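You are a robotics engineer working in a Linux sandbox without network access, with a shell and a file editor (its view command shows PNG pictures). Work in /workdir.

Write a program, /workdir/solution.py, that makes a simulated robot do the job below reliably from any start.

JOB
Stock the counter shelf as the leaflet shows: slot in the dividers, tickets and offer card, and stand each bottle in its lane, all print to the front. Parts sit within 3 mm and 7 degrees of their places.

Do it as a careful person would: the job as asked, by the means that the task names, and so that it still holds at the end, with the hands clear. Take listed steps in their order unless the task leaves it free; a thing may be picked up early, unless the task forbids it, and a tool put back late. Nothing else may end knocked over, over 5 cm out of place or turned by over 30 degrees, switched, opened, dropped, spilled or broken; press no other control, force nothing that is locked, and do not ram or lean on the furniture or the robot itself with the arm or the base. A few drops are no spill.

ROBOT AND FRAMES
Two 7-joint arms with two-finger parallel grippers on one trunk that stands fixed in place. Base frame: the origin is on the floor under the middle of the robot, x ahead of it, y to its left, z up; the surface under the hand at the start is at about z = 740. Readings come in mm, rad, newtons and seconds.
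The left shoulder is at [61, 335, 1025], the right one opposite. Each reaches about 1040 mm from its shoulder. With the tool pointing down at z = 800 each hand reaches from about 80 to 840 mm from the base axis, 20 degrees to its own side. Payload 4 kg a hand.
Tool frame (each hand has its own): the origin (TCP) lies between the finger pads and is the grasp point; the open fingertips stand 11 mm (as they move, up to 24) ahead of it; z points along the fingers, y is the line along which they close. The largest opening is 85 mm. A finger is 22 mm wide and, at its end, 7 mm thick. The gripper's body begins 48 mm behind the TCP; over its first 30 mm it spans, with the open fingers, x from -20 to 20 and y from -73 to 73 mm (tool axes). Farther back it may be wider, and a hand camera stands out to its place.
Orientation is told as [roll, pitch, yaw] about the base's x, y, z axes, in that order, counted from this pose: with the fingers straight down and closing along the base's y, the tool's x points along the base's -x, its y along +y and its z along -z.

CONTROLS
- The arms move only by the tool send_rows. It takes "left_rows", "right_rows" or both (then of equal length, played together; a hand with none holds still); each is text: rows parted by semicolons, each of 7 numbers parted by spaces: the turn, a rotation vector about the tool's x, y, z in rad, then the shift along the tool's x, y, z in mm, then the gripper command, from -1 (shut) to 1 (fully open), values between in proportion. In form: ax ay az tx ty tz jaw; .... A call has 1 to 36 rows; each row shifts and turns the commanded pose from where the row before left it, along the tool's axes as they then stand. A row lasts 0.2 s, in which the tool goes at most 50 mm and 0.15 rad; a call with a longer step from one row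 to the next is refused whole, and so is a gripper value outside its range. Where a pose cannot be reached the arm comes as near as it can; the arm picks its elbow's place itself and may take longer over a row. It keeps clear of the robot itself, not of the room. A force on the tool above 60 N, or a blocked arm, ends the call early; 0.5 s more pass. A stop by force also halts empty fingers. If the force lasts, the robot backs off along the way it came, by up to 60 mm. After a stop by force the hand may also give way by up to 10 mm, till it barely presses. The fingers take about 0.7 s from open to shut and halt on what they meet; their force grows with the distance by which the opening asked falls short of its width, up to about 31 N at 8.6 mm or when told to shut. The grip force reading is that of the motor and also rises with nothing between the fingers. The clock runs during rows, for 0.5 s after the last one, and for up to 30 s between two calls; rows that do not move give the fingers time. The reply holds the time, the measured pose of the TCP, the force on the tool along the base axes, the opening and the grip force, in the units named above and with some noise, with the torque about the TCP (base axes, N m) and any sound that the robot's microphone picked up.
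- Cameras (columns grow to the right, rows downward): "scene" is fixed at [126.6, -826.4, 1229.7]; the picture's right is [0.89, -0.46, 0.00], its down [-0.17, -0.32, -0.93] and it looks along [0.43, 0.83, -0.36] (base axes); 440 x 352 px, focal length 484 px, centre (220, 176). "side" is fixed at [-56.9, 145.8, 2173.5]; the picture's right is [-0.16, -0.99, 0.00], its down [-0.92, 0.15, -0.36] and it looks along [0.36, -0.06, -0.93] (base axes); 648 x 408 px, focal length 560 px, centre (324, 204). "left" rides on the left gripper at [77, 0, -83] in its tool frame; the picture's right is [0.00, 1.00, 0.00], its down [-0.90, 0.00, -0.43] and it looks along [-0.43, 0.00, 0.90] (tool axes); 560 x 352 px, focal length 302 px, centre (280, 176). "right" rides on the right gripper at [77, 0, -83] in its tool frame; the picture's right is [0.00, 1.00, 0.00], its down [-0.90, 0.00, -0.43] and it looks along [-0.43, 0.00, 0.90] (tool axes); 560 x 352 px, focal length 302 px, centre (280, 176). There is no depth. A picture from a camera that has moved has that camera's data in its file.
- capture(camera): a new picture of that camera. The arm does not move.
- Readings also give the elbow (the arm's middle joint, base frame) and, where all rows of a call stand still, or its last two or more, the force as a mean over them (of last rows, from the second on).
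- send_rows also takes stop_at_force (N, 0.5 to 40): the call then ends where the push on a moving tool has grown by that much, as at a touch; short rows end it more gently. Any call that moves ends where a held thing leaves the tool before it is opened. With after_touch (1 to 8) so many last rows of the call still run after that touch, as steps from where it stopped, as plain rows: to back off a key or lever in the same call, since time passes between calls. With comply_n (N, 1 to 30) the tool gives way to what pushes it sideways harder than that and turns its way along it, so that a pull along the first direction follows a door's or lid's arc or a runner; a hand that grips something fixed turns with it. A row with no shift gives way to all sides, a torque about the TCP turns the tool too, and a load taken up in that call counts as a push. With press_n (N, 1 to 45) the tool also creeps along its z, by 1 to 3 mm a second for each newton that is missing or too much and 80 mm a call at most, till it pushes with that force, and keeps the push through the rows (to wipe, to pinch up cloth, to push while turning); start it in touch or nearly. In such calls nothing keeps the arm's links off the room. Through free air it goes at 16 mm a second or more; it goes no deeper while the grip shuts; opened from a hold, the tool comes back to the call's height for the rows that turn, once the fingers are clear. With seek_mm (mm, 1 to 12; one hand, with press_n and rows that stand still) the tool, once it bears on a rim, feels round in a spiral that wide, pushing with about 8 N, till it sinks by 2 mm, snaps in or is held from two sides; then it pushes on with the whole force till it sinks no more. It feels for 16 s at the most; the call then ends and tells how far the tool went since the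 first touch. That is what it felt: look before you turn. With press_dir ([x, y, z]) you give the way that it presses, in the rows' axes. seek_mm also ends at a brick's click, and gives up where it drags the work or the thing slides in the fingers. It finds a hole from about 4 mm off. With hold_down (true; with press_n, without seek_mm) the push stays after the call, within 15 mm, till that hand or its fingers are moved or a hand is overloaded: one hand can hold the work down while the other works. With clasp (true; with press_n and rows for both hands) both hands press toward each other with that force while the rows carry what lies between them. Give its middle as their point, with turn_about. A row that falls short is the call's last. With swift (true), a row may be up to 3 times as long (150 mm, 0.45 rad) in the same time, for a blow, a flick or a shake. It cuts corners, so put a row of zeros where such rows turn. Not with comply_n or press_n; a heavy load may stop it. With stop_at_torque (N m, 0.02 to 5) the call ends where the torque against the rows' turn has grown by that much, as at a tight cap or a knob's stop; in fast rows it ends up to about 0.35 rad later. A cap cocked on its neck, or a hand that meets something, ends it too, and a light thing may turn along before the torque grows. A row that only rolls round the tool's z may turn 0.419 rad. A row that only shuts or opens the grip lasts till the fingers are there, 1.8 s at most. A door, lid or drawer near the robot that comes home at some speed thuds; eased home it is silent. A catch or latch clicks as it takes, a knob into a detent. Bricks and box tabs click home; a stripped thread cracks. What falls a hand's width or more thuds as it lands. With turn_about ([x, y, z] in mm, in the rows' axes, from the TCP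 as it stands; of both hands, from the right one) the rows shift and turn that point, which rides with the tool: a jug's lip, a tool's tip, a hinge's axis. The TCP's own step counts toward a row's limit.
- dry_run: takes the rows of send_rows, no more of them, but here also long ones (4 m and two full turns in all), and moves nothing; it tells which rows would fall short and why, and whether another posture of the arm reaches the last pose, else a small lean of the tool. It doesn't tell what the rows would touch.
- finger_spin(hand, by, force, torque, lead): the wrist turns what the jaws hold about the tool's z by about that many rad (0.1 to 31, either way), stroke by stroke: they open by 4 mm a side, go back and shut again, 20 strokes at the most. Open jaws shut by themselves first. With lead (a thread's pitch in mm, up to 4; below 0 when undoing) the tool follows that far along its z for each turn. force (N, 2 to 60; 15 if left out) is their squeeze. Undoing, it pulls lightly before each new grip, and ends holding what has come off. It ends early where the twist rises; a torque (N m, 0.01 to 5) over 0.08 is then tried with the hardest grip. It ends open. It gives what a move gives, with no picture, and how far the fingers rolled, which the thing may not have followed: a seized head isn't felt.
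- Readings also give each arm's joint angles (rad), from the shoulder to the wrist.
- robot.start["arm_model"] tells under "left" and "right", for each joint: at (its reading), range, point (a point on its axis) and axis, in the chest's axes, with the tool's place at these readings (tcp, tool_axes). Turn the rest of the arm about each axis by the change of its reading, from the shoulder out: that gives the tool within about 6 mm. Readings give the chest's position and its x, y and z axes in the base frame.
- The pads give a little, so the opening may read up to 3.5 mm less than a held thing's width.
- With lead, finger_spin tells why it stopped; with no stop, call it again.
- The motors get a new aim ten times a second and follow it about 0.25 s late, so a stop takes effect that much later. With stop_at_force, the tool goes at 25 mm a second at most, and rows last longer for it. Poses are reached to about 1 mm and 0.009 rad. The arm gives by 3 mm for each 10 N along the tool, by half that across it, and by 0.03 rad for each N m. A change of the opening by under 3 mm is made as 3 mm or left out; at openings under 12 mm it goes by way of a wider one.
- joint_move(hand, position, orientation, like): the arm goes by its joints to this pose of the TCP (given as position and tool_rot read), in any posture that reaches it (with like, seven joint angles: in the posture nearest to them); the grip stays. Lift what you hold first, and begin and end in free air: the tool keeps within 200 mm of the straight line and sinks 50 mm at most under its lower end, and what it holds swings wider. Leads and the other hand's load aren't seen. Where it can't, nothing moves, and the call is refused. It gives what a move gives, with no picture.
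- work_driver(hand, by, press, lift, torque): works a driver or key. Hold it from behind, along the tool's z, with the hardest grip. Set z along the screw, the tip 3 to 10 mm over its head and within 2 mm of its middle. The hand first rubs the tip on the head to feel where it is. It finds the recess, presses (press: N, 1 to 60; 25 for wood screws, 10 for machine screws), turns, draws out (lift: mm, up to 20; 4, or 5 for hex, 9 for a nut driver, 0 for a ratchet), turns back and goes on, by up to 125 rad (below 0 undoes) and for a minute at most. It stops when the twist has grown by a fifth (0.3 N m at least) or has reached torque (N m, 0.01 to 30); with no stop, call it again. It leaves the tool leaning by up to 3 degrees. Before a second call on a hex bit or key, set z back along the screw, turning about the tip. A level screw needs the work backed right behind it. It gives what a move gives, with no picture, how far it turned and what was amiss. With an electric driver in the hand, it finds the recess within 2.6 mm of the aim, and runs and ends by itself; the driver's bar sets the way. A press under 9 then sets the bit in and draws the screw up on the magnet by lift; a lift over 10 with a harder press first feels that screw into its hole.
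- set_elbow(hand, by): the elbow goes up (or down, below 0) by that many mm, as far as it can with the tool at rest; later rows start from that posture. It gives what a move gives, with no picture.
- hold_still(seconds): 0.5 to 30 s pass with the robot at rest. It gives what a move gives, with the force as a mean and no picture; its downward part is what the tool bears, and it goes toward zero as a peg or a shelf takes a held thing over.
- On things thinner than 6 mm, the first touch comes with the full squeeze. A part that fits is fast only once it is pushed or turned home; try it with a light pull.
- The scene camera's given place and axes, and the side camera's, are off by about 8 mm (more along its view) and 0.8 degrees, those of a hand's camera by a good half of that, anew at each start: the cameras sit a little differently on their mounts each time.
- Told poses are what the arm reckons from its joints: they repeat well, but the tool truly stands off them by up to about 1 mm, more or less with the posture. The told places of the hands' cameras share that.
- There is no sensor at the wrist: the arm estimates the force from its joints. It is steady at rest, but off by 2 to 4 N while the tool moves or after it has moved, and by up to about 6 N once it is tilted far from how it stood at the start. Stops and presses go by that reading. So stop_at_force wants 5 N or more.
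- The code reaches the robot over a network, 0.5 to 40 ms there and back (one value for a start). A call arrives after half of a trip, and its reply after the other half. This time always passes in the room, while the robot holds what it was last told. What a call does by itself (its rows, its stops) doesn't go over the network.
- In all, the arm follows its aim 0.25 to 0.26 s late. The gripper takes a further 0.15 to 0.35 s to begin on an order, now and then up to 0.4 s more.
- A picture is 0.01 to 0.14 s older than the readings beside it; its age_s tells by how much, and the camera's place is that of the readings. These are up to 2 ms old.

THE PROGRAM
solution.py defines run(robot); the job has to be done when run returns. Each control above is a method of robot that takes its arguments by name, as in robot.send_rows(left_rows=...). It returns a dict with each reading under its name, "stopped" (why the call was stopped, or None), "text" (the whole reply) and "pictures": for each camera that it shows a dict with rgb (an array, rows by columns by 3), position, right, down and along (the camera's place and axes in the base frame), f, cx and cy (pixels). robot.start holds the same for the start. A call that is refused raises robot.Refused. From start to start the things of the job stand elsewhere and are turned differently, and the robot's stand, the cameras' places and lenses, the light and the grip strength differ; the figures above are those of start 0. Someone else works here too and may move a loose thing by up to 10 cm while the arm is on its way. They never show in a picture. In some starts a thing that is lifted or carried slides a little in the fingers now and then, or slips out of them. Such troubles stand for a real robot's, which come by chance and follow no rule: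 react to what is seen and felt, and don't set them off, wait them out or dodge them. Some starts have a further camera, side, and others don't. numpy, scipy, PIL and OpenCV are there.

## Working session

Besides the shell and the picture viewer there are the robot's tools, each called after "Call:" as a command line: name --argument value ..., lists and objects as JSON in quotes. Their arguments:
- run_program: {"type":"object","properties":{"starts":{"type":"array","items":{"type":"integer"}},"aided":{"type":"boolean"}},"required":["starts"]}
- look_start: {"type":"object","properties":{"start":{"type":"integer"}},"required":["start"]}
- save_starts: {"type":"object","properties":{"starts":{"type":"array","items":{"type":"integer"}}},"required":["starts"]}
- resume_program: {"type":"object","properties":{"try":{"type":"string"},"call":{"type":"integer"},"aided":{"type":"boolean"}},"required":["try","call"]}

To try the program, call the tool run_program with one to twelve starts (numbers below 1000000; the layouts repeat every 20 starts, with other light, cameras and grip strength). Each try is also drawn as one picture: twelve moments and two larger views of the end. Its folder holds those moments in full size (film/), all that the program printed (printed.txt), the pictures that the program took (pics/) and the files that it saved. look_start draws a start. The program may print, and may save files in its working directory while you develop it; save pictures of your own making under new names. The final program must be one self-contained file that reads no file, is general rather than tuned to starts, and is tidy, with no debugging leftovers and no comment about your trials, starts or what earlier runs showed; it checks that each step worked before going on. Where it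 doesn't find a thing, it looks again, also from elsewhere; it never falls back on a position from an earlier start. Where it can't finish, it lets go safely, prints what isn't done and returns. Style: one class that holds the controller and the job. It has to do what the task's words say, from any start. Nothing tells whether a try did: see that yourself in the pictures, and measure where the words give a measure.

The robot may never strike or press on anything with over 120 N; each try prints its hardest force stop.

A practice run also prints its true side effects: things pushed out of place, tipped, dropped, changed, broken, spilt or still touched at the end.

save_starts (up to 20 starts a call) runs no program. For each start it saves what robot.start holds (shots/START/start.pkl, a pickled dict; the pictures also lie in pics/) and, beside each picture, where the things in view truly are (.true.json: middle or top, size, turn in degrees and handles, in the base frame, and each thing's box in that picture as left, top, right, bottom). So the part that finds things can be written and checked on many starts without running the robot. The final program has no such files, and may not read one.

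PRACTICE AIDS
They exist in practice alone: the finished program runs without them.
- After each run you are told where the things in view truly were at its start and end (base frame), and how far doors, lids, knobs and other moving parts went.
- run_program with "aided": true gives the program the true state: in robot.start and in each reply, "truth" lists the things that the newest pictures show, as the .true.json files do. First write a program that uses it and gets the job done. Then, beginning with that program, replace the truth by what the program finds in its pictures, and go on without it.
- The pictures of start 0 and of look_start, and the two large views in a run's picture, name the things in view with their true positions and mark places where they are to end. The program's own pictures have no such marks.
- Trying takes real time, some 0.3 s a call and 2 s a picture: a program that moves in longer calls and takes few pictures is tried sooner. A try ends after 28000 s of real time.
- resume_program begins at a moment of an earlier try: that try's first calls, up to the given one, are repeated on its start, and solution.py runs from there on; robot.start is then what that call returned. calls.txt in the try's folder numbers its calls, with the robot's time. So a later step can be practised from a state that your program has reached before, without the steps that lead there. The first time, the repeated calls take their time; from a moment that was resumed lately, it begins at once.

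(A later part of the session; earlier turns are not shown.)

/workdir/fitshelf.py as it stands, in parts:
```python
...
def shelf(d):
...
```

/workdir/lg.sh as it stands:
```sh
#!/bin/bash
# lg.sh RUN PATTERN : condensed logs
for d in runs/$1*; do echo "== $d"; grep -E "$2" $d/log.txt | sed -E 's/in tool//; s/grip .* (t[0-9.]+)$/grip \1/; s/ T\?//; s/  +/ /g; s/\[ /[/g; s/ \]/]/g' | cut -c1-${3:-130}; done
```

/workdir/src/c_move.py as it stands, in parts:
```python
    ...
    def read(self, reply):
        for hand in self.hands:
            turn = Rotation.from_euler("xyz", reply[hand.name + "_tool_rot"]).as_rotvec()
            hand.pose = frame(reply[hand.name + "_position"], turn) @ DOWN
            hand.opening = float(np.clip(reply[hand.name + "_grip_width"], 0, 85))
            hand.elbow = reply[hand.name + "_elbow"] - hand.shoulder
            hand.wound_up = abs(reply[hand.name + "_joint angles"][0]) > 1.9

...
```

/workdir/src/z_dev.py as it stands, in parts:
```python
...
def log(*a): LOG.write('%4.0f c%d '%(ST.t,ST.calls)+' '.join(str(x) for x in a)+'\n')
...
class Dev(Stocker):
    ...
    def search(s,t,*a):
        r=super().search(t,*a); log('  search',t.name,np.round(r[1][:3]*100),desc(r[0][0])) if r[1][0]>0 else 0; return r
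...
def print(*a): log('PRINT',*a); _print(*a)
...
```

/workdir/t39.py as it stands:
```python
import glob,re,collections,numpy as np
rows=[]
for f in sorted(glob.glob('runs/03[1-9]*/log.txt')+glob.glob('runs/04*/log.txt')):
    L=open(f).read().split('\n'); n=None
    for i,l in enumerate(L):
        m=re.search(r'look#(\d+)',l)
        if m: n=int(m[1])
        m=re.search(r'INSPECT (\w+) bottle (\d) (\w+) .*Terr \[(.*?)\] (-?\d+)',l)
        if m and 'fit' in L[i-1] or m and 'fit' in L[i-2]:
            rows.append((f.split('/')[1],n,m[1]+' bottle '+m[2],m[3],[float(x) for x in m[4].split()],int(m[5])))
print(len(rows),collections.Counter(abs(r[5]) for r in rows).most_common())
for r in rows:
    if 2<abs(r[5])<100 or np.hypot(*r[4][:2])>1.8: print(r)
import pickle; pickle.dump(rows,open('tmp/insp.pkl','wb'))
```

Call:
run_program --starts '[88,89,90,91,92,93,94,95,96,97,98,100]' --aided true

```text
start 88: the program ran to its end; ended at 1447 s after 815 calls; force stops 0; side effects: none; picture: runs/042_start88/film.png
truly, at the start (base frame, mm): counter shelf middle [551.0, -21.0, 827.0], turned -95.0 degrees; shelf divider middle [342.0, 147.0, 776.0], turned -93.0 degrees; shelf divider middle [380.0, 144.0, 776.0], turned -93.0 degrees; shelf divider middle [336.0, 45.0, 776.0], turned -93.0 degrees; shelf divider middle [374.0, 43.0, 776.0], turned -93.0 degrees; shelf ticket middle [364.0, -139.0, 768.0], turned -93.0 degrees; shelf ticket middle [330.0, -57.0, 768.0], turned -93.0 degrees; shelf ticket middle [404.0, -101.0, 768.0], turned -93.0 degrees; shelf ticket middle [326.0, -137.0, 768.0], turned -93.0 degrees; shelf ticket middle [368.0, -59.0, 768.0], turned -93.0 degrees; special offer card middle [415.0, 91.0, 787.0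], turned -93.0 degrees; small toilet gel bottle middle [402.0, -242.0, 819.0], turned 39.0 degrees; small toilet gel bottle middle [472.0, -367.0, 819.0], turned -14.0 degrees; small floor cleaner bottle middle [395.0, -354.0, 819.0], turned -18.0 degrees; small floor cleaner bottle middle [569.0, -267.0, 819.0], turned -128.0 degrees; small dish liquid bottle middle [490.0, -248.0, 819.0], turned 10.0 degrees
truly, at the end (base frame, mm): counter shelf middle [551.0, -21.0, 827.0], turned -95.0 degrees; shelf divider middle [543.0, -123.0, 776.0], turned -5.0 degrees; shelf divider middle [553.0, 13.0, 776.0], turned -5.0 degrees; shelf divider middle [547.0, -55.0, 776.0], turned -4.0 degrees; shelf divider middle [559.0, 80.0, 776.0], turned -5.0 degrees; shelf ticket middle [496.0, 119.0, 768.0], turned -95.0 degrees; shelf ticket middle [490.0, 53.0, 768.0], turned -95.0 degrees; shelf ticket middle [485.0, -16.0, 768.0], turned -95.0 degrees; shelf ticket middle [474.0, -151.0, 768.0], turned -95.0 degrees; shelf ticket middle [480.0, -84.0, 768.0], turned -95.0 degrees; special offer card middle [617.0, -28.0, 940.0], turned -95.0 degrees; small toilet gel bottle middle [584.0, 112.0, 823.0], turned -95.0 degrees; small toilet gel bottle middle [543.0, 117.0, 823.0], turned -95.0 degrees; small floor cleaner bottle middle [536.0, 48.0, 823.0], turned -95.0 degrees; small floor cleaner bottle middle [578.0, 44.0, 823.0], turned -95.0 degrees; small dish liquid bottle middle [571.0, -24.0, 823.0], turned -95.0 degrees

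start 89: the program ran to its end; ended at 1729 s after 991 calls; force stops 0; side effects: none; picture: runs/042_start89/film.png
truly, at the start (base frame, mm): counter shelf middle [647.0, 17.0, 827.0], turned -97.0 degrees; shelf divider middle [457.0, 176.0, 776.0], turned -95.0 degrees; shelf divider middle [495.0, 173.0, 776.0], turned -95.0 degrees; shelf divider middle [447.0, 75.0, 776.0], turned -95.0 degrees; shelf divider middle [485.0, 71.0, 776.0], turned -95.0 degrees; shelf ticket middle [468.0, -110.0, 768.0], turned -95.0 degrees; shelf ticket middle [438.0, -27.0, 768.0], turned -95.0 degrees; shelf ticket middle [509.0, -74.0, 768.0], turned -95.0 degrees; shelf ticket middle [430.0, -106.0, 768.0], turned -95.0 degrees; shelf ticket middle [475.0, -30.0, 768.0], turned -95.0 degrees; special offer card middle [528.0, 118.0, 787.0], turned -95.0 degrees; small toilet gel bottle middle [512.0, -249.0, 819.0], turned -74.0 degrees; small toilet gel bottle middle [592.0, -333.0, 819.0], turned 6.0 degrees; small floor cleaner bottle middle [506.0, -345.0, 819.0], turned -19.0 degrees; small floor cleaner bottle middle [682.0, -260.0, 819.0], turned -129.0 degrees; small dish liquid bottle middle [597.0, -255.0, 819.0], turned 36.0 degrees
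truly, at the end (base frame, mm): counter shelf middle [647.0, 17.0, 827.0], turned -97.0 degrees; shelf divider middle [635.0, -84.0, 776.0], turned -7.0 degrees; shelf divider middle [659.0, 119.0, 776.0], turned -7.0 degrees; shelf divider middle [642.0, -16.0, 776.0], turned -7.0 degrees; shelf divider middle [651.0, 51.0, 776.0], turned -7.0 degrees; shelf ticket middle [597.0, 161.0, 768.0], turned -97.0 degrees; shelf ticket middle [590.0, 93.0, 768.0], turned -97.0 degrees; shelf ticket middle [582.0, 26.0, 768.0], turned -97.0 degrees; shelf ticket middle [565.0, -110.0, 768.0], turned -97.0 degrees; shelf ticket middle [573.0, -42.0, 768.0], turned -97.0 degrees; special offer card middle [710.0, 9.0, 940.0], turned -97.0 degrees; small toilet gel bottle middle [683.0, 150.0, 823.0], turned -95.0 degrees; small toilet gel bottle middle [642.0, 155.0, 823.0], turned -96.0 degrees; small floor cleaner bottle middle [633.0, 88.0, 823.0], turned -96.0 degrees; small floor cleaner bottle middle [675.0, 82.0, 823.0], turned -96.0 degrees; small dish liquid bottle middle [668.0, 17.0, 823.0], turned -94.0 degrees
Setback: the left hand has lost its part
Setback: the left hand has lost its part
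Setback: the right hand has lost its part

start 90: the program ran to its end; ended at 1600 s after 882 calls; force stops 0; side effects: none; picture: runs/042_start90/film.png
truly, at the start (base frame, mm): counter shelf middle [506.0, 53.0, 827.0], turned -84.0 degrees; shelf divider middle [287.0, 143.0, 776.0], turned -81.0 degrees; shelf divider middle [324.0, 149.0, 776.0], turned -81.0 degrees; shelf divider middle [302.0, 42.0, 776.0], turned -81.0 degrees; shelf divider middle [340.0, 48.0, 776.0], turned -81.0 degrees; shelf ticket middle [368.0, -132.0, 768.0], turned -81.0 degrees; shelf ticket middle [318.0, -58.0, 768.0], turned -81.0 degrees; shelf ticket middle [399.0, -86.0, 768.0], turned -81.0 degrees; shelf ticket middle [330.0, -137.0, 768.0], turned -81.0 degrees; shelf ticket middle [356.0, -53.0, 768.0], turned -81.0 degrees; special offer card middle [370.0, 104.0, 787.0], turned -81.0 degrees; small toilet gel bottle middle [419.0, -270.0, 819.0], turned -59.0 degrees; small toilet gel bottle middle [521.0, -347.0, 819.0], turned 121.0 degrees; small floor cleaner bottle middle [432.0, -350.0, 819.0], turned -26.0 degrees; small floor cleaner bottle middle [586.0, -237.0, 819.0], turned -114.0 degrees; small dish liquid bottle middle [503.0, -253.0, 819.0], turned 51.0 degrees
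truly, at the end (base frame, mm): counter shelf middle [506.0, 53.0, 827.0], turned -84.0 degrees; shelf divider middle [516.0, -49.0, 776.0], turned 6.0 degrees; shelf divider middle [496.0, 154.0, 776.0], turned 6.0 degrees; shelf divider middle [509.0, 19.0, 776.0], turned 5.0 degrees; shelf divider middle [503.0, 87.0, 776.0], turned 6.0 degrees; shelf ticket middle [426.0, 181.0, 768.0], turned -84.0 degrees; shelf ticket middle [433.0, 114.0, 768.0], turned -84.0 degrees; shelf ticket middle [440.0, 47.0, 768.0], turned -84.0 degrees; shelf ticket middle [453.0, -90.0, 768.0], turned -84.0 degrees; shelf ticket middle [447.0, -23.0, 768.0], turned -85.0 degrees; special offer card middle [572.0, 60.0, 940.0], turned -84.0 degrees; small toilet gel bottle middle [513.0, 191.0, 823.0], turned -85.0 degrees; small toilet gel bottle middle [472.0, 185.0, 823.0], turned -84.0 degrees; small floor cleaner bottle middle [479.0, 119.0, 823.0], turned -84.0 degrees; small floor cleaner bottle middle [521.0, 123.0, 823.0], turned -84.0 degrees; small dish liquid bottle middle [526.0, 55.0, 823.0], turned -84.0 degrees

start 91: the program ran to its end; ended at 1946 s after 1117 calls; force stops 0; side effects: none; picture: runs/042_start91/film.png
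truly, at the start (base frame, mm): counter shelf middle [503.0, 23.0, 827.0], turned -87.0 degrees; shelf divider middle [306.0, 137.0, 776.0], turned -87.0 degrees; shelf divider middle [344.0, 138.0, 776.0], turned -87.0 degrees; shelf divider middle [311.0, 35.0, 776.0], turned -87.0 degrees; shelf divider middle [349.0, 37.0, 776.0], turned -87.0 degrees; shelf ticket middle [358.0, -145.0, 768.0], turned -87.0 degrees; shelf ticket middle [316.0, -67.0, 768.0], turned -87.0 degrees; shelf ticket middle [394.0, -104.0, 768.0], turned -87.0 degrees; shelf ticket middle [320.0, -147.0, 768.0], turned -87.0 degrees; shelf ticket middle [354.0, -65.0, 768.0], turned -87.0 degrees; special offer card middle [385.0, 89.0, 787.0], turned -87.0 degrees; small toilet gel bottle middle [414.0, -263.0, 819.0], turned -65.0 degrees; small toilet gel bottle middle [507.0, -351.0, 819.0], turned 115.0 degrees; small floor cleaner bottle middle [413.0, -369.0, 819.0], turned 11.0 degrees; small floor cleaner bottle middle [584.0, -249.0, 819.0], turned -120.0 degrees; small dish liquid bottle middle [499.0, -256.0, 819.0], turned 45.0 degrees
truly, at the end (base frame, mm): counter shelf middle [503.0, 23.0, 827.0], turned -87.0 degrees; shelf divider middle [509.0, -79.0, 776.0], turned 4.0 degrees; shelf divider middle [497.0, 125.0, 776.0], turned 3.0 degrees; shelf divider middle [506.0, -11.0, 776.0], turned 3.0 degrees; shelf divider middle [501.0, 57.0, 776.0], turned 3.0 degrees; shelf ticket middle [429.0, 155.0, 768.0], turned -87.0 degrees; shelf ticket middle [433.0, 88.0, 768.0], turned -87.0 degrees; shelf ticket middle [437.0, 20.0, 768.0], turned -87.0 degrees; shelf ticket middle [446.0, -117.0, 768.0], turned -86.0 degrees; shelf ticket middle [441.0, -48.0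, 768.0], turned -87.0 degrees; special offer card middle [569.0, 27.0, 940.0], turned -87.0 degrees; small toilet gel bottle middle [514.0, 161.0, 823.0], turned -86.0 degrees; small toilet gel bottle middle [476.0, 159.0, 823.0], turned -88.0 degrees; small floor cleaner bottle middle [478.0, 90.0, 823.0], turned -86.0 degrees; small floor cleaner bottle middle [520.0, 91.0, 823.0], turned -85.0 degrees; small dish liquid bottle middle [524.0, 23.0, 823.0], turned -88.0 degrees
Setback: the right hand has lost its part
Setback: the right hand has lost its part

start 92: the program ran to its end; ended at 1672 s after 927 calls; force stops 0; side effects: none; picture: runs/042_start92/film.png
truly, at the start (base frame, mm): counter shelf middle [576.0, -69.0, 827.0], turned -88.0 degrees; shelf divider middle [385.0, 119.0, 776.0], turned -96.0 degrees; shelf divider middle [423.0, 115.0, 776.0], turned -96.0 degrees; shelf divider middle [374.0, 18.0, 776.0], turned -96.0 degrees; shelf divider middle [412.0, 14.0, 776.0], turned -96.0 degrees; shelf ticket middle [393.0, -167.0, 768.0], turned -96.0 degrees; shelf ticket middle [364.0, -84.0, 768.0], turned -96.0 degrees; shelf ticket middle [435.0, -132.0, 768.0], turned -96.0 degrees; shelf ticket middle [355.0, -163.0, 768.0], turned -96.0 degrees; shelf ticket middle [402.0, -88.0, 768.0], turned -96.0 degrees; special offer card middle [455.0, 60.0, 787.0], turned -96.0 degrees; small toilet gel bottle middle [424.0, -311.0, 819.0], turned -73.0 degrees; small toilet gel bottle middle [504.0, -411.0, 819.0], turned 107.0 degrees; small floor cleaner bottle middle [419.0, -407.0, 819.0], turned -18.0 degrees; small floor cleaner bottle middle [589.0, -328.0, 819.0], turned 56.0 degrees; small dish liquid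 bottle middle [509.0, -315.0, 819.0], turned 37.0 degrees
truly, at the end (base frame, mm): counter shelf middle [576.0, -69.0, 827.0], turned -88.0 degrees; shelf divider middle [579.0, -171.0, 776.0], turned 2.0 degrees; shelf divider middle [576.0, -104.0, 776.0], turned 2.0 degrees; shelf divider middle [574.0, -35.0, 776.0], turned 2.0 degrees; shelf divider middle [572.0, 33.0, 776.0], turned 2.0 degrees; shelf ticket middle [505.0, 64.0, 768.0], turned -88.0 degrees; shelf ticket middle [508.0, -3.0, 768.0], turned -88.0 degrees; shelf ticket middle [510.0, -71.0, 768.0], turned -88.0 degrees; shelf ticket middle [514.0, -207.0, 768.0], turned -88.0 degrees; shelf ticket middle [512.0, -139.0, 768.0], turned -87.0 degrees; special offer card middle [641.0, -68.0, 940.0], turned -88.0 degrees; small toilet gel bottle middle [592.0, 66.0, 823.0], turned -88.0 degrees; small toilet gel bottle middle [550.0, 65.0, 823.0], turned -88.0 degrees; small floor cleaner bottle middle [552.0, -2.0, 823.0], turned -87.0 degrees; small floor cleaner bottle middle [593.0, 1.0, 823.0], turned -89.0 degrees; small dish liquid bottle middle [596.0, -68.0, 823.0], turned -89.0 degrees

start 93: the program ran to its end; ended at 1632 s after 906 calls; force stops 0; side effects: none; picture: runs/042_start93/film.png
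truly, at the start (base frame, mm): counter shelf middle [519.0, -15.0, 827.0], turned -101.0 degrees; shelf divider middle [343.0, 156.0, 776.0], turned -97.0 degrees; shelf divider middle [380.0, 152.0, 776.0], turned -97.0 degrees; shelf divider middle [331.0, 55.0, 776.0], turned -97.0 degrees; shelf divider middle [368.0, 51.0, 776.0], turned -97.0 degrees; shelf ticket middle [347.0, -130.0, 768.0], turned -97.0 degrees; shelf ticket middle [319.0, -46.0, 768.0], turned -97.0 degrees; shelf ticket middle [390.0, -95.0, 768.0], turned -97.0 degrees; shelf ticket middle [310.0, -126.0, 768.0], turned -97.0 degrees; shelf ticket middle [357.0, -51.0, 768.0], turned -97.0 degrees; special offer card middle [412.0, 97.0, 787.0], turned -97.0 degrees; small toilet gel bottle middle [381.0, -271.0, 819.0], turned -72.0 degrees; small toilet gel bottle middle [461.0, -357.0, 819.0], turned -81.0 degrees; small floor cleaner bottle middle [380.0, -382.0, 819.0], turned -29.0 degrees; small floor cleaner bottle middle [551.0, -277.0, 819.0], turned -127.0 degrees; small dish liquid bottle middle [466.0, -274.0, 819.0], turned 38.0 degrees
truly, at the end (base frame, mm): counter shelf middle [519.0, -15.0, 827.0], turned -101.0 degrees; shelf divider middle [501.0, -116.0, 776.0], turned -11.0 degrees; shelf divider middle [538.0, 85.0, 776.0], turned -11.0 degrees; shelf divider middle [512.0, -48.0, 776.0], turned -11.0 degrees; shelf divider middle [525.0, 18.0, 776.0], turned -11.0 degrees; shelf ticket middle [479.0, 129.0, 768.0], turned -101.0 degrees; shelf ticket middle [467.0, 64.0, 768.0], turned -100.0 degrees; shelf ticket middle [455.0, -3.0, 768.0], turned -101.0 degrees; shelf ticket middle [429.0, -137.0, 768.0], turned -100.0 degrees; shelf ticket middle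 [442.0, -70.0, 768.0], turned -101.0 degrees; special offer card middle [585.0, -28.0, 940.0], turned -101.0 degrees; small toilet gel bottle middle [565.0, 114.0, 823.0], turned -100.0 degrees; small toilet gel bottle middle [525.0, 122.0, 823.0], turned -100.0 degrees; small floor cleaner bottle middle [512.0, 55.0, 823.0], turned -101.0 degrees; small floor cleaner bottle middle [554.0, 48.0, 823.0], turned -100.0 degrees; small dish liquid bottle middle [541.0, -19.0, 823.0], turned -100.0 degrees

start 94: the program ran to its end; ended at 1538 s after 862 calls; force stops 0; side effects: none; picture: runs/042_start94/film.png
truly, at the start (base frame, mm): counter shelf middle [557.0, 57.0, 827.0], turned -80.0 degrees; shelf divider middle [332.0, 202.0, 776.0], turned -89.0 degrees; shelf divider middle [370.0, 203.0, 776.0], turned -89.0 degrees; shelf divider middle [334.0, 100.0, 776.0], turned -89.0 degrees; shelf divider middle [372.0, 101.0, 776.0], turned -89.0 degrees; shelf ticket middle [376.0, -81.0, 768.0], turned -89.0 degrees; shelf ticket middle [337.0, -2.0, 768.0], turned -89.0 degrees; shelf ticket middle [413.0, -41.0, 768.0], turned -89.0 degrees; shelf ticket middle [338.0, -82.0, 768.0], turned -89.0 degrees; shelf ticket middle [375.0, -1.0, 768.0], turned -89.0 degrees; special offer card middle [409.0, 152.0, 787.0], turned -89.0 degrees; small toilet gel bottle middle [428.0, -210.0, 819.0], turned 79.0 degrees; small toilet gel bottle middle [517.0, -311.0, 819.0], turned 116.0 degrees; small floor cleaner bottle middle [432.0, -300.0, 819.0], turned 156.0 degrees; small floor cleaner bottle middle [592.0, -207.0, 819.0], turned -119.0 degrees; small dish liquid bottle middle [507.0, -215.0, 819.0], turned 46.0 degrees
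truly, at the end (base frame, mm): counter shelf middle [557.0, 57.0, 827.0], turned -80.0 degrees; shelf divider middle [576.0, -43.0, 776.0], turned 10.0 degrees; shelf divider middle [538.0, 157.0, 776.0], turned 10.0 degrees; shelf divider middle [562.0, 23.0, 776.0], turned 10.0 degrees; shelf divider middle [550.0, 90.0, 776.0], turned 10.0 degrees; shelf ticket middle [467.0, 180.0, 768.0], turned -80.0 degrees; shelf ticket middle [479.0, 112.0, 768.0], turned -80.0 degrees; shelf ticket middle [492.0, 44.0, 768.0], turned -80.0 degrees; shelf ticket middle [516.0, -88.0, 768.0], turned -79.0 degrees; shelf ticket middle [505.0, -21.0, 768.0], turned -80.0 degrees; special offer card middle [622.0, 68.0, 940.0], turned -80.0 degrees; small toilet gel bottle middle [552.0, 194.0, 823.0], turned -80.0 degrees; small toilet gel bottle middle [511.0, 187.0, 823.0], turned -79.0 degrees; small floor cleaner bottle middle [524.0, 121.0, 823.0], turned -80.0 degrees; small floor cleaner bottle middle [564.0, 127.0, 823.0], turned -80.0 degrees; small dish liquid bottle middle [578.0, 59.0, 823.0], turned -81.0 degrees

start 95: the program ran to its end; ended at 1584 s after 889 calls; force stops 0; side effects: none; picture: runs/042_start95/film.png
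truly, at the start (base frame, mm): counter shelf middle [502.0, 32.0, 827.0], turned -96.0 degrees; shelf divider middle [302.0, 166.0, 776.0], turned -95.0 degrees; shelf divider middle [339.0, 163.0, 776.0], turned -95.0 degrees; shelf divider middle [293.0, 64.0, 776.0], turned -95.0 degrees; shelf divider middle [331.0, 61.0, 776.0], turned -95.0 degrees; shelf ticket middle [317.0, -120.0, 768.0], turned -95.0 degrees; shelf ticket middle [285.0, -37.0, 768.0], turned -95.0 degrees; shelf ticket middle [358.0, -83.0, 768.0], turned -95.0 degrees; shelf ticket middle [279.0, -117.0, 768.0], turned -95.0 degrees; shelf ticket middle [323.0, -40.0, 768.0], turned -95.0 degrees; special offer card middle [373.0, 109.0, 787.0], turned -95.0 degrees; small toilet gel bottle middle [331.0, -263.0, 819.0], turned 175.0 degrees; small toilet gel bottle middle [410.0, -360.0, 819.0], turned 102.0 degrees; small floor cleaner bottle middle [326.0, -349.0, 819.0], turned -23.0 degrees; small floor cleaner bottle middle [517.0, -287.0, 819.0], turned 73.0 degrees; small dish liquid bottle middle [431.0, -274.0, 819.0], turned -6.0 degrees
truly, at the end (base frame, mm): counter shelf middle [502.0, 32.0, 827.0], turned -96.0 degrees; shelf divider middle [490.0, -70.0, 776.0], turned -6.0 degrees; shelf divider middle [513.0, 133.0, 776.0], turned -6.0 degrees; shelf divider middle [498.0, -2.0, 776.0], turned -6.0 degrees; shelf divider middle [504.0, 66.0, 776.0], turned -6.0 degrees; shelf ticket middle [451.0, 173.0, 768.0], turned -96.0 degrees; shelf ticket middle [443.0, 107.0, 768.0], turned -96.0 degrees; shelf ticket middle [436.0, 39.0, 768.0], turned -96.0 degrees; shelf ticket middle [422.0, -97.0, 768.0], turned -95.0 degrees; shelf ticket middle [428.0, -30.0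, 768.0], turned -96.0 degrees; special offer card middle [568.0, 25.0, 940.0], turned -96.0 degrees; small toilet gel bottle middle [536.0, 165.0, 823.0], turned -95.0 degrees; small toilet gel bottle middle [495.0, 170.0, 823.0], turned -96.0 degrees; small floor cleaner bottle middle [487.0, 103.0, 823.0], turned -96.0 degrees; small floor cleaner bottle middle [530.0, 96.0, 823.0], turned -96.0 degrees; small dish liquid bottle middle [524.0, 31.0, 823.0], turned -98.0 degrees
Setback: the right hand has lost its part

start 96: the program ran to its end; ended at 1935 s after 1056 calls; force stops 0; side effects: none; picture: runs/042_start96/film.png
truly, at the start (base frame, mm): counter shelf middle [634.0, 38.0, 827.0], turned -84.0 degrees; shelf divider middle [414.0, 179.0, 776.0], turned -89.0 degrees; shelf divider middle [452.0, 180.0, 776.0], turned -89.0 degrees; shelf divider middle [416.0, 77.0, 776.0], turned -89.0 degrees; shelf divider middle [454.0, 78.0, 776.0], turned -89.0 degrees; shelf ticket middle [458.0, -104.0, 768.0], turned -89.0 degrees; shelf ticket middle [418.0, -25.0, 768.0], turned -89.0 degrees; shelf ticket middle [495.0, -63.0, 768.0], turned -89.0 degrees; shelf ticket middle [420.0, -105.0, 768.0], turned -89.0 degrees; shelf ticket middle [456.0, -24.0, 768.0], turned -89.0 degrees; special offer card middle [491.0, 130.0, 787.0], turned -89.0 degrees; small toilet gel bottle middle [511.0, -220.0, 819.0], turned 99.0 degrees; small toilet gel bottle middle [615.0, -319.0, 819.0], turned 108.0 degrees; small floor cleaner bottle middle [513.0, -329.0, 819.0], turned -13.0 degrees; small floor cleaner bottle middle [679.0, -227.0, 819.0], turned -123.0 degrees; small dish liquid bottle middle [594.0, -230.0, 819.0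], turned 42.0 degrees
truly, at the end (base frame, mm): counter shelf middle [634.0, 38.0, 827.0], turned -84.0 degrees; shelf divider middle [646.0, -63.0, 776.0], turned 6.0 degrees; shelf divider middle [623.0, 139.0, 776.0], turned 6.0 degrees; shelf divider middle [638.0, 4.0, 776.0], turned 6.0 degrees; shelf divider middle [630.0, 72.0, 776.0], turned 6.0 degrees; shelf ticket middle [553.0, 166.0, 768.0], turned -84.0 degrees; shelf ticket middle [561.0, 99.0, 768.0], turned -84.0 degrees; shelf ticket middle [568.0, 31.0, 768.0], turned -84.0 degrees; shelf ticket middle [584.0, -105.0, 768.0], turned -84.0 degrees; shelf ticket middle [576.0, -37.0, 768.0], turned -83.0 degrees; special offer card middle [699.0, 45.0, 940.0], turned -84.0 degrees; small toilet gel bottle middle [640.0, 176.0, 823.0], turned -84.0 degrees; small toilet gel bottle middle [599.0, 172.0, 823.0], turned -84.0 degrees; small floor cleaner bottle middle [606.0, 104.0, 823.0], turned -83.0 degrees; small floor cleaner bottle middle [648.0, 107.0, 823.0], turned -84.0 degrees; small dish liquid bottle middle [655.0, 38.0, 823.0], turned -84.0 degrees
Setback: the left hand has lost its part
Setback: the right hand has lost its part

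start 97: the program ran to its end; ended at 1600 s after 884 calls; force stops 0; side effects: none; picture: runs/042_start97/film.png
truly, at the start (base frame, mm): counter shelf middle [477.0, 80.0, 827.0], turned -97.0 degrees; shelf divider middle [262.0, 223.0, 776.0], turned -88.0 degrees; shelf divider middle [300.0, 224.0, 776.0], turned -88.0 degrees; shelf divider middle [265.0, 121.0, 776.0], turned -88.0 degrees; shelf divider middle [303.0, 122.0, 776.0], turned -88.0 degrees; shelf ticket middle [309.0, -60.0, 768.0], turned -88.0 degrees; shelf ticket middle [268.0, 19.0, 768.0], turned -88.0 degrees; shelf ticket middle [346.0, -19.0, 768.0], turned -88.0 degrees; shelf ticket middle [271.0, -61.0, 768.0], turned -88.0 degrees; shelf ticket middle [306.0, 20.0, 768.0], turned -88.0 degrees; special offer card middle [340.0, 174.0, 787.0], turned -88.0 degrees; small toilet gel bottle middle [333.0, -183.0, 819.0], turned -69.0 degrees; small toilet gel bottle middle [419.0, -278.0, 819.0], turned 111.0 degrees; small floor cleaner bottle middle [337.0, -292.0, 819.0], turned 22.0 degrees; small floor cleaner bottle middle [503.0, -181.0, 819.0], turned -124.0 degrees; small dish liquid bottle middle [418.0, -182.0, 819.0], turned 41.0 degrees
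truly, at the end (base frame, mm): counter shelf middle [477.0, 80.0, 827.0], turned -97.0 degrees; shelf divider middle [464.0, -21.0, 776.0], turned -7.0 degrees; shelf divider middle [489.0, 182.0, 776.0], turned -7.0 degrees; shelf divider middle [473.0, 47.0, 776.0], turned -7.0 degrees; shelf divider middle [482.0, 114.0, 776.0], turned -7.0 degrees; shelf ticket middle [428.0, 224.0, 768.0], turned -98.0 degrees; shelf ticket middle [419.0, 156.0, 768.0], turned -97.0 degrees; shelf ticket middle [411.0, 89.0, 768.0], turned -97.0 degrees; shelf ticket middle [394.0, -48.0, 768.0], turned -97.0 degrees; shelf ticket middle [402.0, 21.0, 768.0], turned -97.0 degrees; special offer card middle [544.0, 72.0, 940.0], turned -97.0 degrees; small toilet gel bottle middle [514.0, 214.0, 823.0], turned -98.0 degrees; small toilet gel bottle middle [473.0, 219.0, 823.0], turned -97.0 degrees; small floor cleaner bottle middle [465.0, 149.0, 823.0], turned -96.0 degrees; small floor cleaner bottle middle [505.0, 144.0, 823.0], turned -97.0 degrees; small dish liquid bottle middle [496.0, 78.0, 823.0], turned -97.0 degrees

start 98: the program ran to its end; ended at 1709 s after 923 calls; force stops 0; side effects: none; picture: runs/042_start98/film.png
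truly, at the start (base frame, mm): counter shelf middle [637.0, 32.0, 827.0], turned -88.0 degrees; shelf divider middle [437.0, 139.0, 776.0], turned -87.0 degrees; shelf divider middle [475.0, 141.0, 776.0], turned -87.0 degrees; shelf divider middle [442.0, 37.0, 776.0], turned -87.0 degrees; shelf divider middle [480.0, 39.0, 776.0], turned -87.0 degrees; shelf ticket middle [489.0, -143.0, 768.0], turned -87.0 degrees; shelf ticket middle [447.0, -65.0, 768.0], turned -87.0 degrees; shelf ticket middle [525.0, -101.0, 768.0], turned -87.0 degrees; shelf ticket middle [451.0, -145.0, 768.0], turned -87.0 degrees; shelf ticket middle [485.0, -63.0, 768.0], turned -87.0 degrees; special offer card middle [516.0, 92.0, 787.0], turned -87.0 degrees; small toilet gel bottle middle [535.0, -306.0, 819.0], turned -57.0 degrees; small toilet gel bottle middle [637.0, -370.0, 819.0], turned 120.0 degrees; small floor cleaner bottle middle [553.0, -384.0, 819.0], turned -5.0 degrees; small floor cleaner bottle middle [705.0, -261.0, 819.0], turned -115.0 degrees; small dish liquid bottle middle [621.0, -275.0, 819.0], turned 50.0 degrees
truly, at the end (base frame, mm): counter shelf middle [637.0, 32.0, 827.0], turned -88.0 degrees; shelf divider middle [640.0, -70.0, 776.0], turned 2.0 degrees; shelf divider middle [634.0, 133.0, 776.0], turned 2.0 degrees; shelf divider middle [637.0, -3.0, 776.0], turned 2.0 degrees; shelf divider middle [635.0, 66.0, 776.0], turned 2.0 degrees; shelf ticket middle [566.0, 166.0, 768.0], turned -88.0 degrees; shelf ticket middle [568.0, 98.0, 768.0], turned -88.0 degrees; shelf ticket middle [570.0, 29.0, 768.0], turned -88.0 degrees; shelf ticket middle [575.0, -107.0, 768.0], turned -88.0 degrees; shelf ticket middle [573.0, -39.0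, 768.0], turned -88.0 degrees; special offer card middle [703.0, 34.0, 940.0], turned -88.0 degrees; small toilet gel bottle middle [653.0, 169.0, 823.0], turned -86.0 degrees; small toilet gel bottle middle [610.0, 166.0, 823.0], turned -89.0 degrees; small floor cleaner bottle middle [615.0, 98.0, 823.0], turned -88.0 degrees; small floor cleaner bottle middle [656.0, 101.0, 823.0], turned -89.0 degrees; small dish liquid bottle middle [657.0, 32.0, 823.0], turned -88.0 degrees
Setback: the red bottle 4 is not as it was

start 100: the program ran to its end; ended at 638 s after 331 calls; force stops 0; side effects: lane ticket on the floor; picture: runs/042_start100/film.png
truly, at the start (base frame, mm): counter shelf middle [577.0, 26.0, 827.0], turned 85.0 degrees; shelf divider middle [340.0, 150.0, 776.0], turned -84.0 degrees; shelf divider middle [377.0, 155.0, 776.0], turned -84.0 degrees; shelf divider middle [351.0, 49.0, 776.0], turned -84.0 degrees; shelf divider middle [388.0, 53.0, 776.0], turned -84.0 degrees; shelf ticket middle [408.0, -128.0, 768.0], turned -84.0 degrees; shelf ticket middle [362.0, -52.0, 768.0], turned -84.0 degrees; shelf ticket middle [441.0, -84.0, 768.0], turned -84.0 degrees; shelf ticket middle [370.0, -132.0, 768.0], turned -84.0 degrees; shelf ticket middle [399.0, -48.0, 768.0], turned -84.0 degrees; special offer card middle [421.0, 108.0, 787.0], turned -84.0 degrees; small toilet gel bottle middle [452.0, -243.0, 819.0], turned -64.0 degrees; small toilet gel bottle middle [547.0, -329.0, 819.0], turned 116.0 degrees; small floor cleaner bottle middle [463.0, -338.0, 819.0], turned -9.0 degrees; small floor cleaner bottle middle [621.0, -224.0, 819.0], turned -119.0 degrees; small dish liquid bottle middle [546.0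, -216.0, 819.0], turned -130.0 degrees
truly, at the end (base frame, mm): counter shelf middle [577.0, 26.0, 827.0], turned 85.0 degrees; shelf divider middle [585.0, 128.0, 776.0], turned 175.0 degrees; shelf divider middle [580.0, 60.0, 776.0], turned 175.0 degrees; shelf divider middle [574.0, -8.0, 776.0], turned 175.0 degrees; shelf divider middle [568.0, -75.0, 776.0], turned 175.0 degrees; shelf ticket middle [631.0, -115.0, 768.0], turned 85.0 degrees; shelf ticket middle [329.0, -252.0, 1.0], turned -5.0 degrees; shelf ticket middle [441.0, -84.0, 768.0], turned -84.0 degrees; shelf ticket middle [370.0, -132.0, 768.0], turned -84.0 degrees; shelf ticket middle [399.0, -48.0, 768.0], turned -84.0 degrees; special offer card middle [420.0, 108.0, 787.0], turned -84.0 degrees; small toilet gel bottle middle [452.0, -243.0, 819.0], turned -64.0 degrees; small toilet gel bottle middle [547.0, -329.0, 819.0], turned 116.0 degrees; small floor cleaner bottle middle [463.0, -338.0, 819.0], turned -9.0 degrees; small floor cleaner bottle middle [621.0, -224.0, 819.0], turned -119.0 degrees; small dish liquid bottle middle [546.0, -216.0, 819.0], turned -130.0 degrees
Setback: the right hand has lost its part
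Stopped, as the ticket 0 is nowhere to be seen. Not done: green ticket, yellow ticket, red ticket, red ticket, red bottle, red bottle, blue bottle, green bottle, yellow bottle, red bottle, red bottle, blue bottle, green bottle, yellow bottle, card.
```

```bash
cd /workdir; ./lg.sh 042 "FINAL" 400 | grep -v == | sed 's/ b?//g'; grep -vE "search|  fit" runs/042_start100/log.txt | sed -E 's/  +/ /g' | grep -m1 -B9 -A5 "has lost" | cut -c1-190; sed -i 's/03\[1-9\]\*\/log.txt.)+glob.glob(.runs\/04/04/' t39.py; python t39.py
```

```text
 638 c331 FINAL d1.1 d0.2 d0.2 d0.5 t0.8 t? t? t? t? c?
1447 c815 FINAL d1.2 d0.9 d1.1 d0.8 t1.8 t1.1 t0.8 t1.1 t0.7 b(0.9,-1.1|0) b(0.7,-1.1|0) b(-0.4,-1.3|0) b(0.8,0.4|0) b(-0.3,-0.7|0) c1.3
1729 c991 FINAL d0.6 d0.2 d1.2 d0.7 t1.1 t0.6 t1.3 t0.8 t0.6 b(-0.9,-0.0|2) b(-0.7,-0.3|1) b(0.2,2.5|3) b(-1.0,-0.0|1) b(-1.9,0.6|1) c2.8
1600 c882 FINAL d0.8 d0.4 d0.4 d0.4 t1.2 t0.6 t0.8 t1.6 t1.2 b(0.2,0.2|-1) b(1.4,-0.1|0) b(-0.5,-0.0|0) b(0.0,-1.7|0) b(0.4,0.2|0) c0.3
1946 c1117 FINAL d0.1 d0.0 d1.0 d0.1 t0.5 t0.9 t1.0 t1.0 t1.1 b(-1.5,0.7|1) b(0.3,-1.3|2) b(0.4,-1.2|-1) b(1.6,0.9|-1) b(-0.4,0.1|1) c0.2
1672 c927 FINAL d0.7 d0.9 d1.4 d0.4 t1.3 t0.5 t0.4 t0.5 t0.7 b(-0.2,-2.0|0) b(-1.3,1.2|-1) b(-0.6,0.3|-1) b(-1.0,-1.6|0) b(-1.2,-0.5|1) c1.7
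1632 c906 FINAL d0.5 d0.6 d0.8 d1.1 t2.4 t0.6 t1.1 t0.8 t0.6 b(0.6,-1.1|1) b(2.1,0.2|1) b(1.8,0.2|1) b(1.0,-0.7|1) b(0.7,-0.7|0) c1.1
1538 c862 FINAL d1.0 d1.1 d1.2 d1.0 t0.9 t0.9 t1.2 t1.3 t1.2 b(-1.0,-0.7|0) b(-1.2,-0.6|0) b(0.4,-1.8|-1) b(-1.4,-0.3|1) b(-0.4,0.7|0) c0.9
1584 c889 FINAL d0.8 d1.6 d0.5 d1.4 t1.7 t0.6 t0.5 t1.6 t0.5 b(-0.7,-0.6|1) b(0.6,-1.6|0) b(1.4,1.3|-2) b(-0.8,0.1|0) b(-1.7,0.8|0) c0.1
1935 c1056 FINAL d0.7 d0.3 d0.3 d1.0 t0.6 t0.7 t0.6 t0.4 t0.8 b(0.6,0.1|0) b(0.9,-1.2|0) b(0.3,-2.3|0) b(0.6,0.6|0) b(0.0,0.5|1) c0.9
1600 c884 FINAL d0.6 d0.9 d0.9 d0.8 t0.7 t0.8 t1.1 t1.3 t1.1 b(-0.2,1.1|-1) b(-0.6,-1.3|0) b(-1.5,0.3|0) b(-0.3,1.1|0) b(0.3,-1.2|1) c1.2
1709 c923 FINAL d1.3 d0.8 d1.5 d0.6 t0.5 t0.7 t1.3 t0.8 t0.8 b(0.1,-0.0|2) b(0.8,0.1|-1) b(-0.6,-0.7|0) b(-1.8,-1.6|-1) b(0.9,-1.5|0) c0.3
 369 c193 LOWER -0.0 Terr [ 0.5 0.3 -0.3] -0 tt0
 369 c193 release [-66.8 137. 37.5] y-0.2 t0.1 F [-0.3, -0.8, 0.0] Terr [ 0.5 0.3 -0.3] -0 tt0
 379 c198 look#30 right [ 524.9 -105.6 953.2] y-4.8 t16.9 w 14.8 q [ 0.1 0.5 -0.7 1.7 0.6 0.9 2. ] model 2.1 s0.36
 379 c198 INSPECT ticket 3 True [ 0.1 -0.2 -0.4] [0. 0.2 0. ] Terr [-0.1 1.3 -0.7] 0 tt0 real 1112 cpu 88
 379 c198 PICK ticket 0 green right 0.00 [360.8 -51.3 777.7] y6.4 t0.0 grip [ 0. 3.3 11.7] y-90.0 t11.2
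 385 c202 look#31 right [359.7 -47.6 845.4] y-83.4 t11.1 w 14.8 q [ 0.6 0.6 -0.4 1.8 0.4 1. 0.5] model 0.4 s0.00
 395 c210 held w 1.9 Terr [-0.3 1. -0.8] 0 tt0
 398 c212 stopped: stopped in row 13 (right hand): the held thing left the tool; the commanded [14.8, 0.0] [[367.2, -47.5, 967.7]]
 398 c212 SOUND ['heard: thud']
 398 c212 PRINT Setback: the right hand has lost its part
 399 c213 SOUND ['heard: thud, thud']
 405 c217 look#32 right [266.8 -75.3 956. ] y-7.4 t17.2 w 14.8 q [ 0.3 0. -0.7 2.2 0.2 0.6 1.9] model 1.5 s0.39
 414 c221 look#33 right [465.5 -38.8 953.3] y-173.6 t17.1 w 14.8 q [ 0.5 0.7 -0.1 1.1 -0.1 1.5 -0.5] model -0.6 s0.38
 421 c224 look#34 right [282.4 21.3 953.6] y-43.0 t17.2 w 14.8 q [ 0.8 0.5 -0.6 1.7 0.6 1.3 0.8] model 0.8 s0.20
 421 c224 INSPECT ticket 0 False [0. 0. 0.] [0. 0. 0.] real 1174 cpu 91
68 [(0, 54), (1, 13), (3, 1)]
('042_start89', 125, 'yellow bottle 7', 'False', [-39.2, 4.0, -0.0], -3)
('042_start97', 118, 'yellow bottle 2', 'True', [-38.8, 4.8, 0.1], -1)
```

```bash
cd /workdir && cat > t42.py <<'E'
import glob,re
for f in sorted(glob.glob('runs/03[012]*/log.txt')+glob.glob('runs/042*/log.txt')):
    L=open(f).read().split('\n'); last=None
    for i,l in enumerate(L):
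        m=re.search(r'PICK (.*?) \w+ (left|right) [\d.]+ \[(.*?)\]',l)
        if m: last=(m[1],[float(x) for x in m[3].split()])
        if 'held w' in l: t0=float(l.split()[0])
        if 'has lost' in l:
            s=[x for x in L[i-3:i] if 'left the tool' in x]
            p=re.search(r'(row \d+).*\[\[(.*?)\]\]',s[-1]) if s else None
            print(f.split('/')[1][:3],f.split('/')[1][9:],last[0],'dt',float(l.split()[0])-t0,p and p[1],p and [round(float(a)-b) for a,b in zip(p[2].split(','),last[1])],'thud' if any('SOUND' in x for x in L[i-2:i+2]) else '')
E
python t42.py; grep -E "card" runs/042_start89/log.txt | tail -4 | cut -c1-170;  grep -E "LOWER|release" runs/042_start89/log.txt | tail -3 | cut -c1-170
```

```text
030 31 red bottle 9 dt 2.0 row 6 [-3, 0, 138] 
030 40 ticket 1 dt 1.0 row 5 [0, -3, 106] 
030 40 red bottle 8 dt 2.0 row 6 [-8, 68, 111] 
030 40 red bottle 4 dt 2.0 row 8 [-10, 70, 167] thud
030 40 red bottle 3 dt 2.0 row 7 [-9, 70, 138] thud
030 41 divider 3 dt 11.0 row 15 [130, -29, 193] thud
030 41 red bottle 8 dt 2.0 row 6 [10, 65, 110] 
030 42 divider 1 dt 4.0 row 15 [30, -6, 194] thud
030 42 divider 1 dt 153.0 None None 
030 43 divider 3 dt 3.0 row 12 [3, 0, 193] thud
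030 43 ticket 1 dt 3.0 row 14 [113, 4, 191] thud
030 43 blue bottle 5 dt 2.0 row 5 [-4, -4, 96] 
030 43 blue bottle 5 dt 1.0 row 5 [-3, -6, 97] 
030 43 red bottle 8 dt 267.0 row 7 [-79, -19, -68] 
030 48 divider 0 dt 7.0 row 29 [200, -271, 181] thud
030 48 ticket 1 dt 2.0 row 10 [9, 2, 190] thud
030 49 ticket 4 dt 1.0 row 6 [-1, 3, 114] 
030 49 red bottle 8 dt 2.0 row 6 [-3, 8, 110] 
031 41 ticket 3 dt 2.0 row 5 [-1, 3, 111] 
031 41 ticket 1 dt 2.0 row 6 [0, 3, 136] 
031 41 red bottle 3 dt 1.0 row 7 [7, 68, 136] thud
031 42 red bottle 9 dt 2.0 row 5 [-4, -2, 109] 
031 42 blue bottle 0 dt 2.0 row 5 [-2, 0, 116] 
031 50 ticket 4 dt 3.0 row 17 [40, 132, 189] thud
031 56 ticket 0 dt 1.0 row 6 [1, 1, 126] 
031 56 red bottle 9 dt 2.0 row 6 [4, 69, 105] 
031 56 red bottle 8 dt 2.0 row 5 [4, 6, 104] 
031 57 ticket 0 dt 2.0 row 5 [1, 0, 104] 
032 56 blue bottle 5 dt 1.0 row 5 [-3, 8, 103] 
032 57 divider 3 dt 1.0 row 6 [0, 0, 131] 
032 57 divider 3 dt 3.0 row 11 [4, 2, 194] thud
032 57 green bottle 1 dt 1.0 row 5 [0, 1, 106] 
032 57 red bottle 3 dt 2.0 row 5 [1, 2, 90] 
032 60 ticket 4 dt 2.0 row 7 [-2, 2, 147] 
032 61 ticket 0 dt 1.0 row 5 [-1, 0, 103] 
032 61 ticket 0 dt 3.0 row 13 [59, 42, 188] thud
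032 61 green bottle 1 dt 2.0 row 5 [-6, 1, 108] 
032 62 red bottle 9 dt 173.0 row 26 [5, -264, 371] thud
032 64 ticket 0 dt 1.0 row 5 [0, -1, 91] 
032 64 ticket 4 dt 2.0 row 6 [0, 0, 127] 
032 64 yellow bottle 7 dt 2.0 row 5 [4, -5, 107] 
032 65 divider 2 dt 4.0 row 16 [66, -21, 183] thud
032 65 red bottle 3 dt 2.0 row 5 [-2, 0, 107] 
032 66 blue bottle 0 dt 2.0 row 5 [-5, -8, 84] 
032 66 green bottle 6 dt 1.0 row 5 [-9, 0, 104] 
032 66 yellow bottle 2 dt 2.0 row 5 [5, -7, 96] 
032 67 divider 0 dt 1.0 row 7 [0, -1, 137] 
032 67 ticket 3 dt 2.0 row 6 [-1, 2, 118] 
032 67 red bottle 8 dt 2.0 row 7 [-2, 68, 142] thud
042 100 ticket 0 dt 3.0 row 13 [6, 4, 190] thud
042 89 ticket 3 dt 13.0 row 18 [129, 274, 102] thud
042 89 red bottle 3 dt 2.0 row 5 [-2, 9, 89] 
042 89 green bottle 6 dt 1.0 row 5 [-10, 3, 102] 
042 91 red bottle 8 dt 1.0 row 5 [-3, 0, 108] 
042 91 yellow bottle 7 dt 2.0 row 5 [-1, 4, 98] 
042 95 yellow bottle 7 dt 1.0 row 5 [-2, 3, 85] 
042 96 ticket 0 dt 10.0 row 11 [143, 123, 145] thud
042 96 green bottle 6 dt 2.0 row 5 [-10, 4, 104] 
1673 c958 PICK card 0 None right 0.00 [527.8 119.9 816.3] y-5.4 t0.0 grip [-0.  -9.5  4.9] y-90.0 t33.8
1721 c986   fit card 0 241/342 b0.51 d [-0.7 -1.  -2.5] [ 0.  -1.2  0. ]  Terr [ 1.6 -0.1 -2.4] 0 tt3
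1721 c986 INSPECT card 0 True [-0.7 -1.  -2.5] [ 0.  -1.2  0. ] Terr [ 1.6 -0.1 -2.4] 0 tt3 real 3440 cpu 168
1651 c945   release [-20.7  -1.2 148. ] y0.4 t0.1 F [1.0, 0.3, -4.0] T?
1713 c981   LOWER -0.6 Terr [ 0.  -0.3 -0.4] 0 tt0
1713 c981   release [ 65.4   0.1 228.3] y0.1 t0.4 F [0.2, -0.9, 2.3] Terr [ 0.  -0.3 -0.4] 0 tt0
```

```bash
cd /workdir && cat > t43.py <<'E'
import glob,re,sys,numpy as np
np.set_printoptions(precision=2,suppress=True,linewidth=170)
V=lambda s:np.array([float(x) for x in s.split()])
R=[]
for f in sorted(glob.glob('runs/%s*/log.txt'%sys.argv[1])):
    L=open(f).read().split('\n'); o=[]
    for i,l in enumerate(L):
        m=re.search(r'look#\d+ (\w+) \[.*?\] y(\S+) t(\S+)',l)
        if m: look=(m[1],float(m[2]),float(m[3]))
        m=re.search(r'fit shelf.*Terr \[(.*?)\]',l)
        if m: st=V(m[1])
        m=re.search(r'release \[(.*?)\] y(\S+).*F \[(.*?)\](?: Terr \[(.*?)\])?',l)
        if m: rel=(V(m[1]),look,st,V(m[4]) if m[4] else None)
        m=re.search(r'INSPECT (\w+) bottle \d (\w+) \[(.*?)\] \[(.*?)\](?: Terr \[(.*?)\])?',l)
        if m and 'fit' in L[i-1]:
            off=V(m[3]); te=V(m[5])-st if m[5] and abs(V(m[5])).max()<6 else np.full(3,np.nan)
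            p=rel[0]; aim=np.array([p[0]-20.6*np.sign(p[0]),(p[1]+34.1)%68.2-34.1])
            R.append((f[5:17],m[1],rel[1],off,te,aim,m[2],V(m[4])[2])); o.append('%s%s%d(%.1f,%.1f)%s'%(m[1][0],rel[1][0][0].upper(),rel[1][1],*off[:2],'' if m[2]=='True' else '!'))
    print(f[14:17],*o)
off=np.array([r[3][:2] for r in R]); te=np.array([r[4][:2] for r in R]); aim=np.array([r[5] for r in R])
print(len(R),'off mean',off.mean(0),'sd',off.std(0),'meas err',np.nanmean(te,0),np.nanstd(te,0),'aim',aim.mean(0),aim.std(0),'off-aim',(off-aim).std(0),'yaw sd',np.std([r[7] for r in R]))
print(np.histogram(np.hypot(*off.T),[0,.5,1,1.2,1.4,1.6,1.8,2.2,3,30])[0])
E
python t43.py 042
```

```text
100
88/ rL175(-0.1,0.6) rL160(-0.4,0.4) bR-169(0.2,-0.6) gR-169(0.1,-0.1) yR175(-0.3,-1.1) rL160(-1.2,-0.7) rL175(0.2,0.9) bR-154(0.3,0.6) gR-169(0.1,-0.4) yR-170(-0.8,-0.8)
89/ rL158(-0.4,1.1) rL173(-0.8,-1.8)! rR-172(-0.6,0.5) bL113(-0.5,-0.2) gR-157(-0.4,-0.3) yR158(-0.5,-0.3)! yR-169(0.1,2.1) rL173(0.4,1.7) rL158(0.6,1.5)! rR-169(-1.5,-0.5) bR173(-0.5,-0.1) gR-171(-1.6,0.5) yR158(2.6,1.1)! yL158(-1.1,-1.0)
90/ rL170(-0.3,1.3) rL170(-2.2,-1.6)! rL170(0.7,2.1)! rL170(0.2,1.9) bR-144(0.0,0.3) gR-159(1.6,0.2) yR5(-0.2,0.3) rL170(0.6,-0.5) rL171(0.5,0.3) bR-129(-0.3,-0.9) gR-159(-0.2,0.2) yR-159(-1.7,-0.0) rR-159(-0.6,1.5)
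91/ rL168(-0.0,-0.3) rL168(-1.5,-1.3)! rL168(-2.9,-2.4)! rR-177(-0.4,2.4)! rR-176(1.0,1.2) bR-146(-0.7,0.5) gR-161(-1.5,1.5)! gL-176(0.1,-1.1) yR-176(-2.3,0.9)! yR-163(0.6,-1.4) rL-176(0.0,-0.1)! rR-178(-2.7,-0.8)! rR-177(0.9,0.1) rL168(-0.4,-0.8) bR-146(-2.3,0.3)! bL-176(0.2,-2.2)! bL-176(1.3,1.1) gR-161(-0.9,-0.1) yR-161(-0.6,-0.4)
92/ rL166(-0.3,-0.1) rL151(-1.3,-1.6)! rR-178(-0.5,0.7) bR-148(-0.2,-1.0) gR1(-0.7,1.5) yR-178(-1.2,-2.1)! yR-178(-0.1,1.3) rR166(0.2,-0.5) rL151(-2.1,-0.9)! rR-178(0.9,-0.3) bR-148(-0.9,-0.2) gR-178(0.9,-2.2)! gR-177(-1.2,0.2) yR-162(-0.1,0.9)
93/ rL154(-0.6,1.3) rL-175(1.3,-1.3) bR-146(-0.0,-0.4) gR-175(1.1,0.6) yR-10(0.5,0.1) rL169(0.9,-0.0) rL154(-1.8,1.6)! rR169(-1.6,1.4) bR-160(0.2,-0.0) gR-175(-0.5,2.8)! gL168(0.1,-2.4)! gL169(-0.4,-0.6) yR-175(-0.2,0.3)
94/ rL175(-0.8,1.4) rL-170(0.0,2.1)! rL175(-0.8,-0.4) bL175(-1.1,-0.1) gR-154(-0.8,-0.2) yR-169(0.5,-1.6) rL175(-0.4,2.5)! rR-169(-0.2,-0.3) rL175(-0.7,-0.0) bR-139(-0.5,-0.1) gR-124(0.0,0.6) yR-154(-1.3,0.0)
95/ rL173(-0.0,0.3) rL159(0.1,-0.5) bL-170(-0.2,0.2) gR9(0.2,-0.9) yR-170(-1.4,-1.2)! yR-173(0.9,1.4) rL159(-1.8,0.9)! rR176(1.8,-0.7) rL174(-1.5,-0.3) bR24(-0.6,0.8) gR-170(-1.7,0.8) yR-170(0.7,0.2)
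96/ rL-173(-0.1,0.4) rL-173(-0.3,-0.3)! rR-160(-0.1,2.8)! rR-159(0.2,0.1) bR-98(-0.1,-0.0) gR-158(0.1,-1.0) yR171(-1.2,1.8)! yL170(0.1,-1.8) rL171(-0.0,-0.2) rL171(-0.2,0.8) bR-128(0.6,0.4) gR-158(0.1,0.7) yR-128(0.2,1.1)
97/ rL158(-0.3,1.4) rL173(-0.3,2.1)! rL173(0.3,0.8) bL142(-0.1,1.1) gL158(-0.6,-1.4) yR173(-1.2,-0.3) rL172(0.1,-1.1) rR-6(-0.1,0.1) bR-142(-0.2,0.9) gR-171(0.7,-1.2) yR-171(1.6,0.1)
98/ rR-162(-0.2,-0.1) rL166(1.1,0.5) bR-148(-0.1,0.4) gR-162(0.6,0.2) yR151(-0.2,-0.2) rL167(-0.3,-0.1) rL167(1.4,-0.3) bR-133(-0.9,-0.2) gR-177(0.6,-1.0) yR-132(-0.2,-0.5)
141 off mean [-0.26  0.11] sd [0.9  1.08] meas err [-0.13  0.26] [0.41 0.43] aim [0.36 0.03] [0.62 0.68] off-aim [0.78 0.8 ] yaw sd 1.380010271220694
[24 42 12  9  9 12 16 16  1]
```

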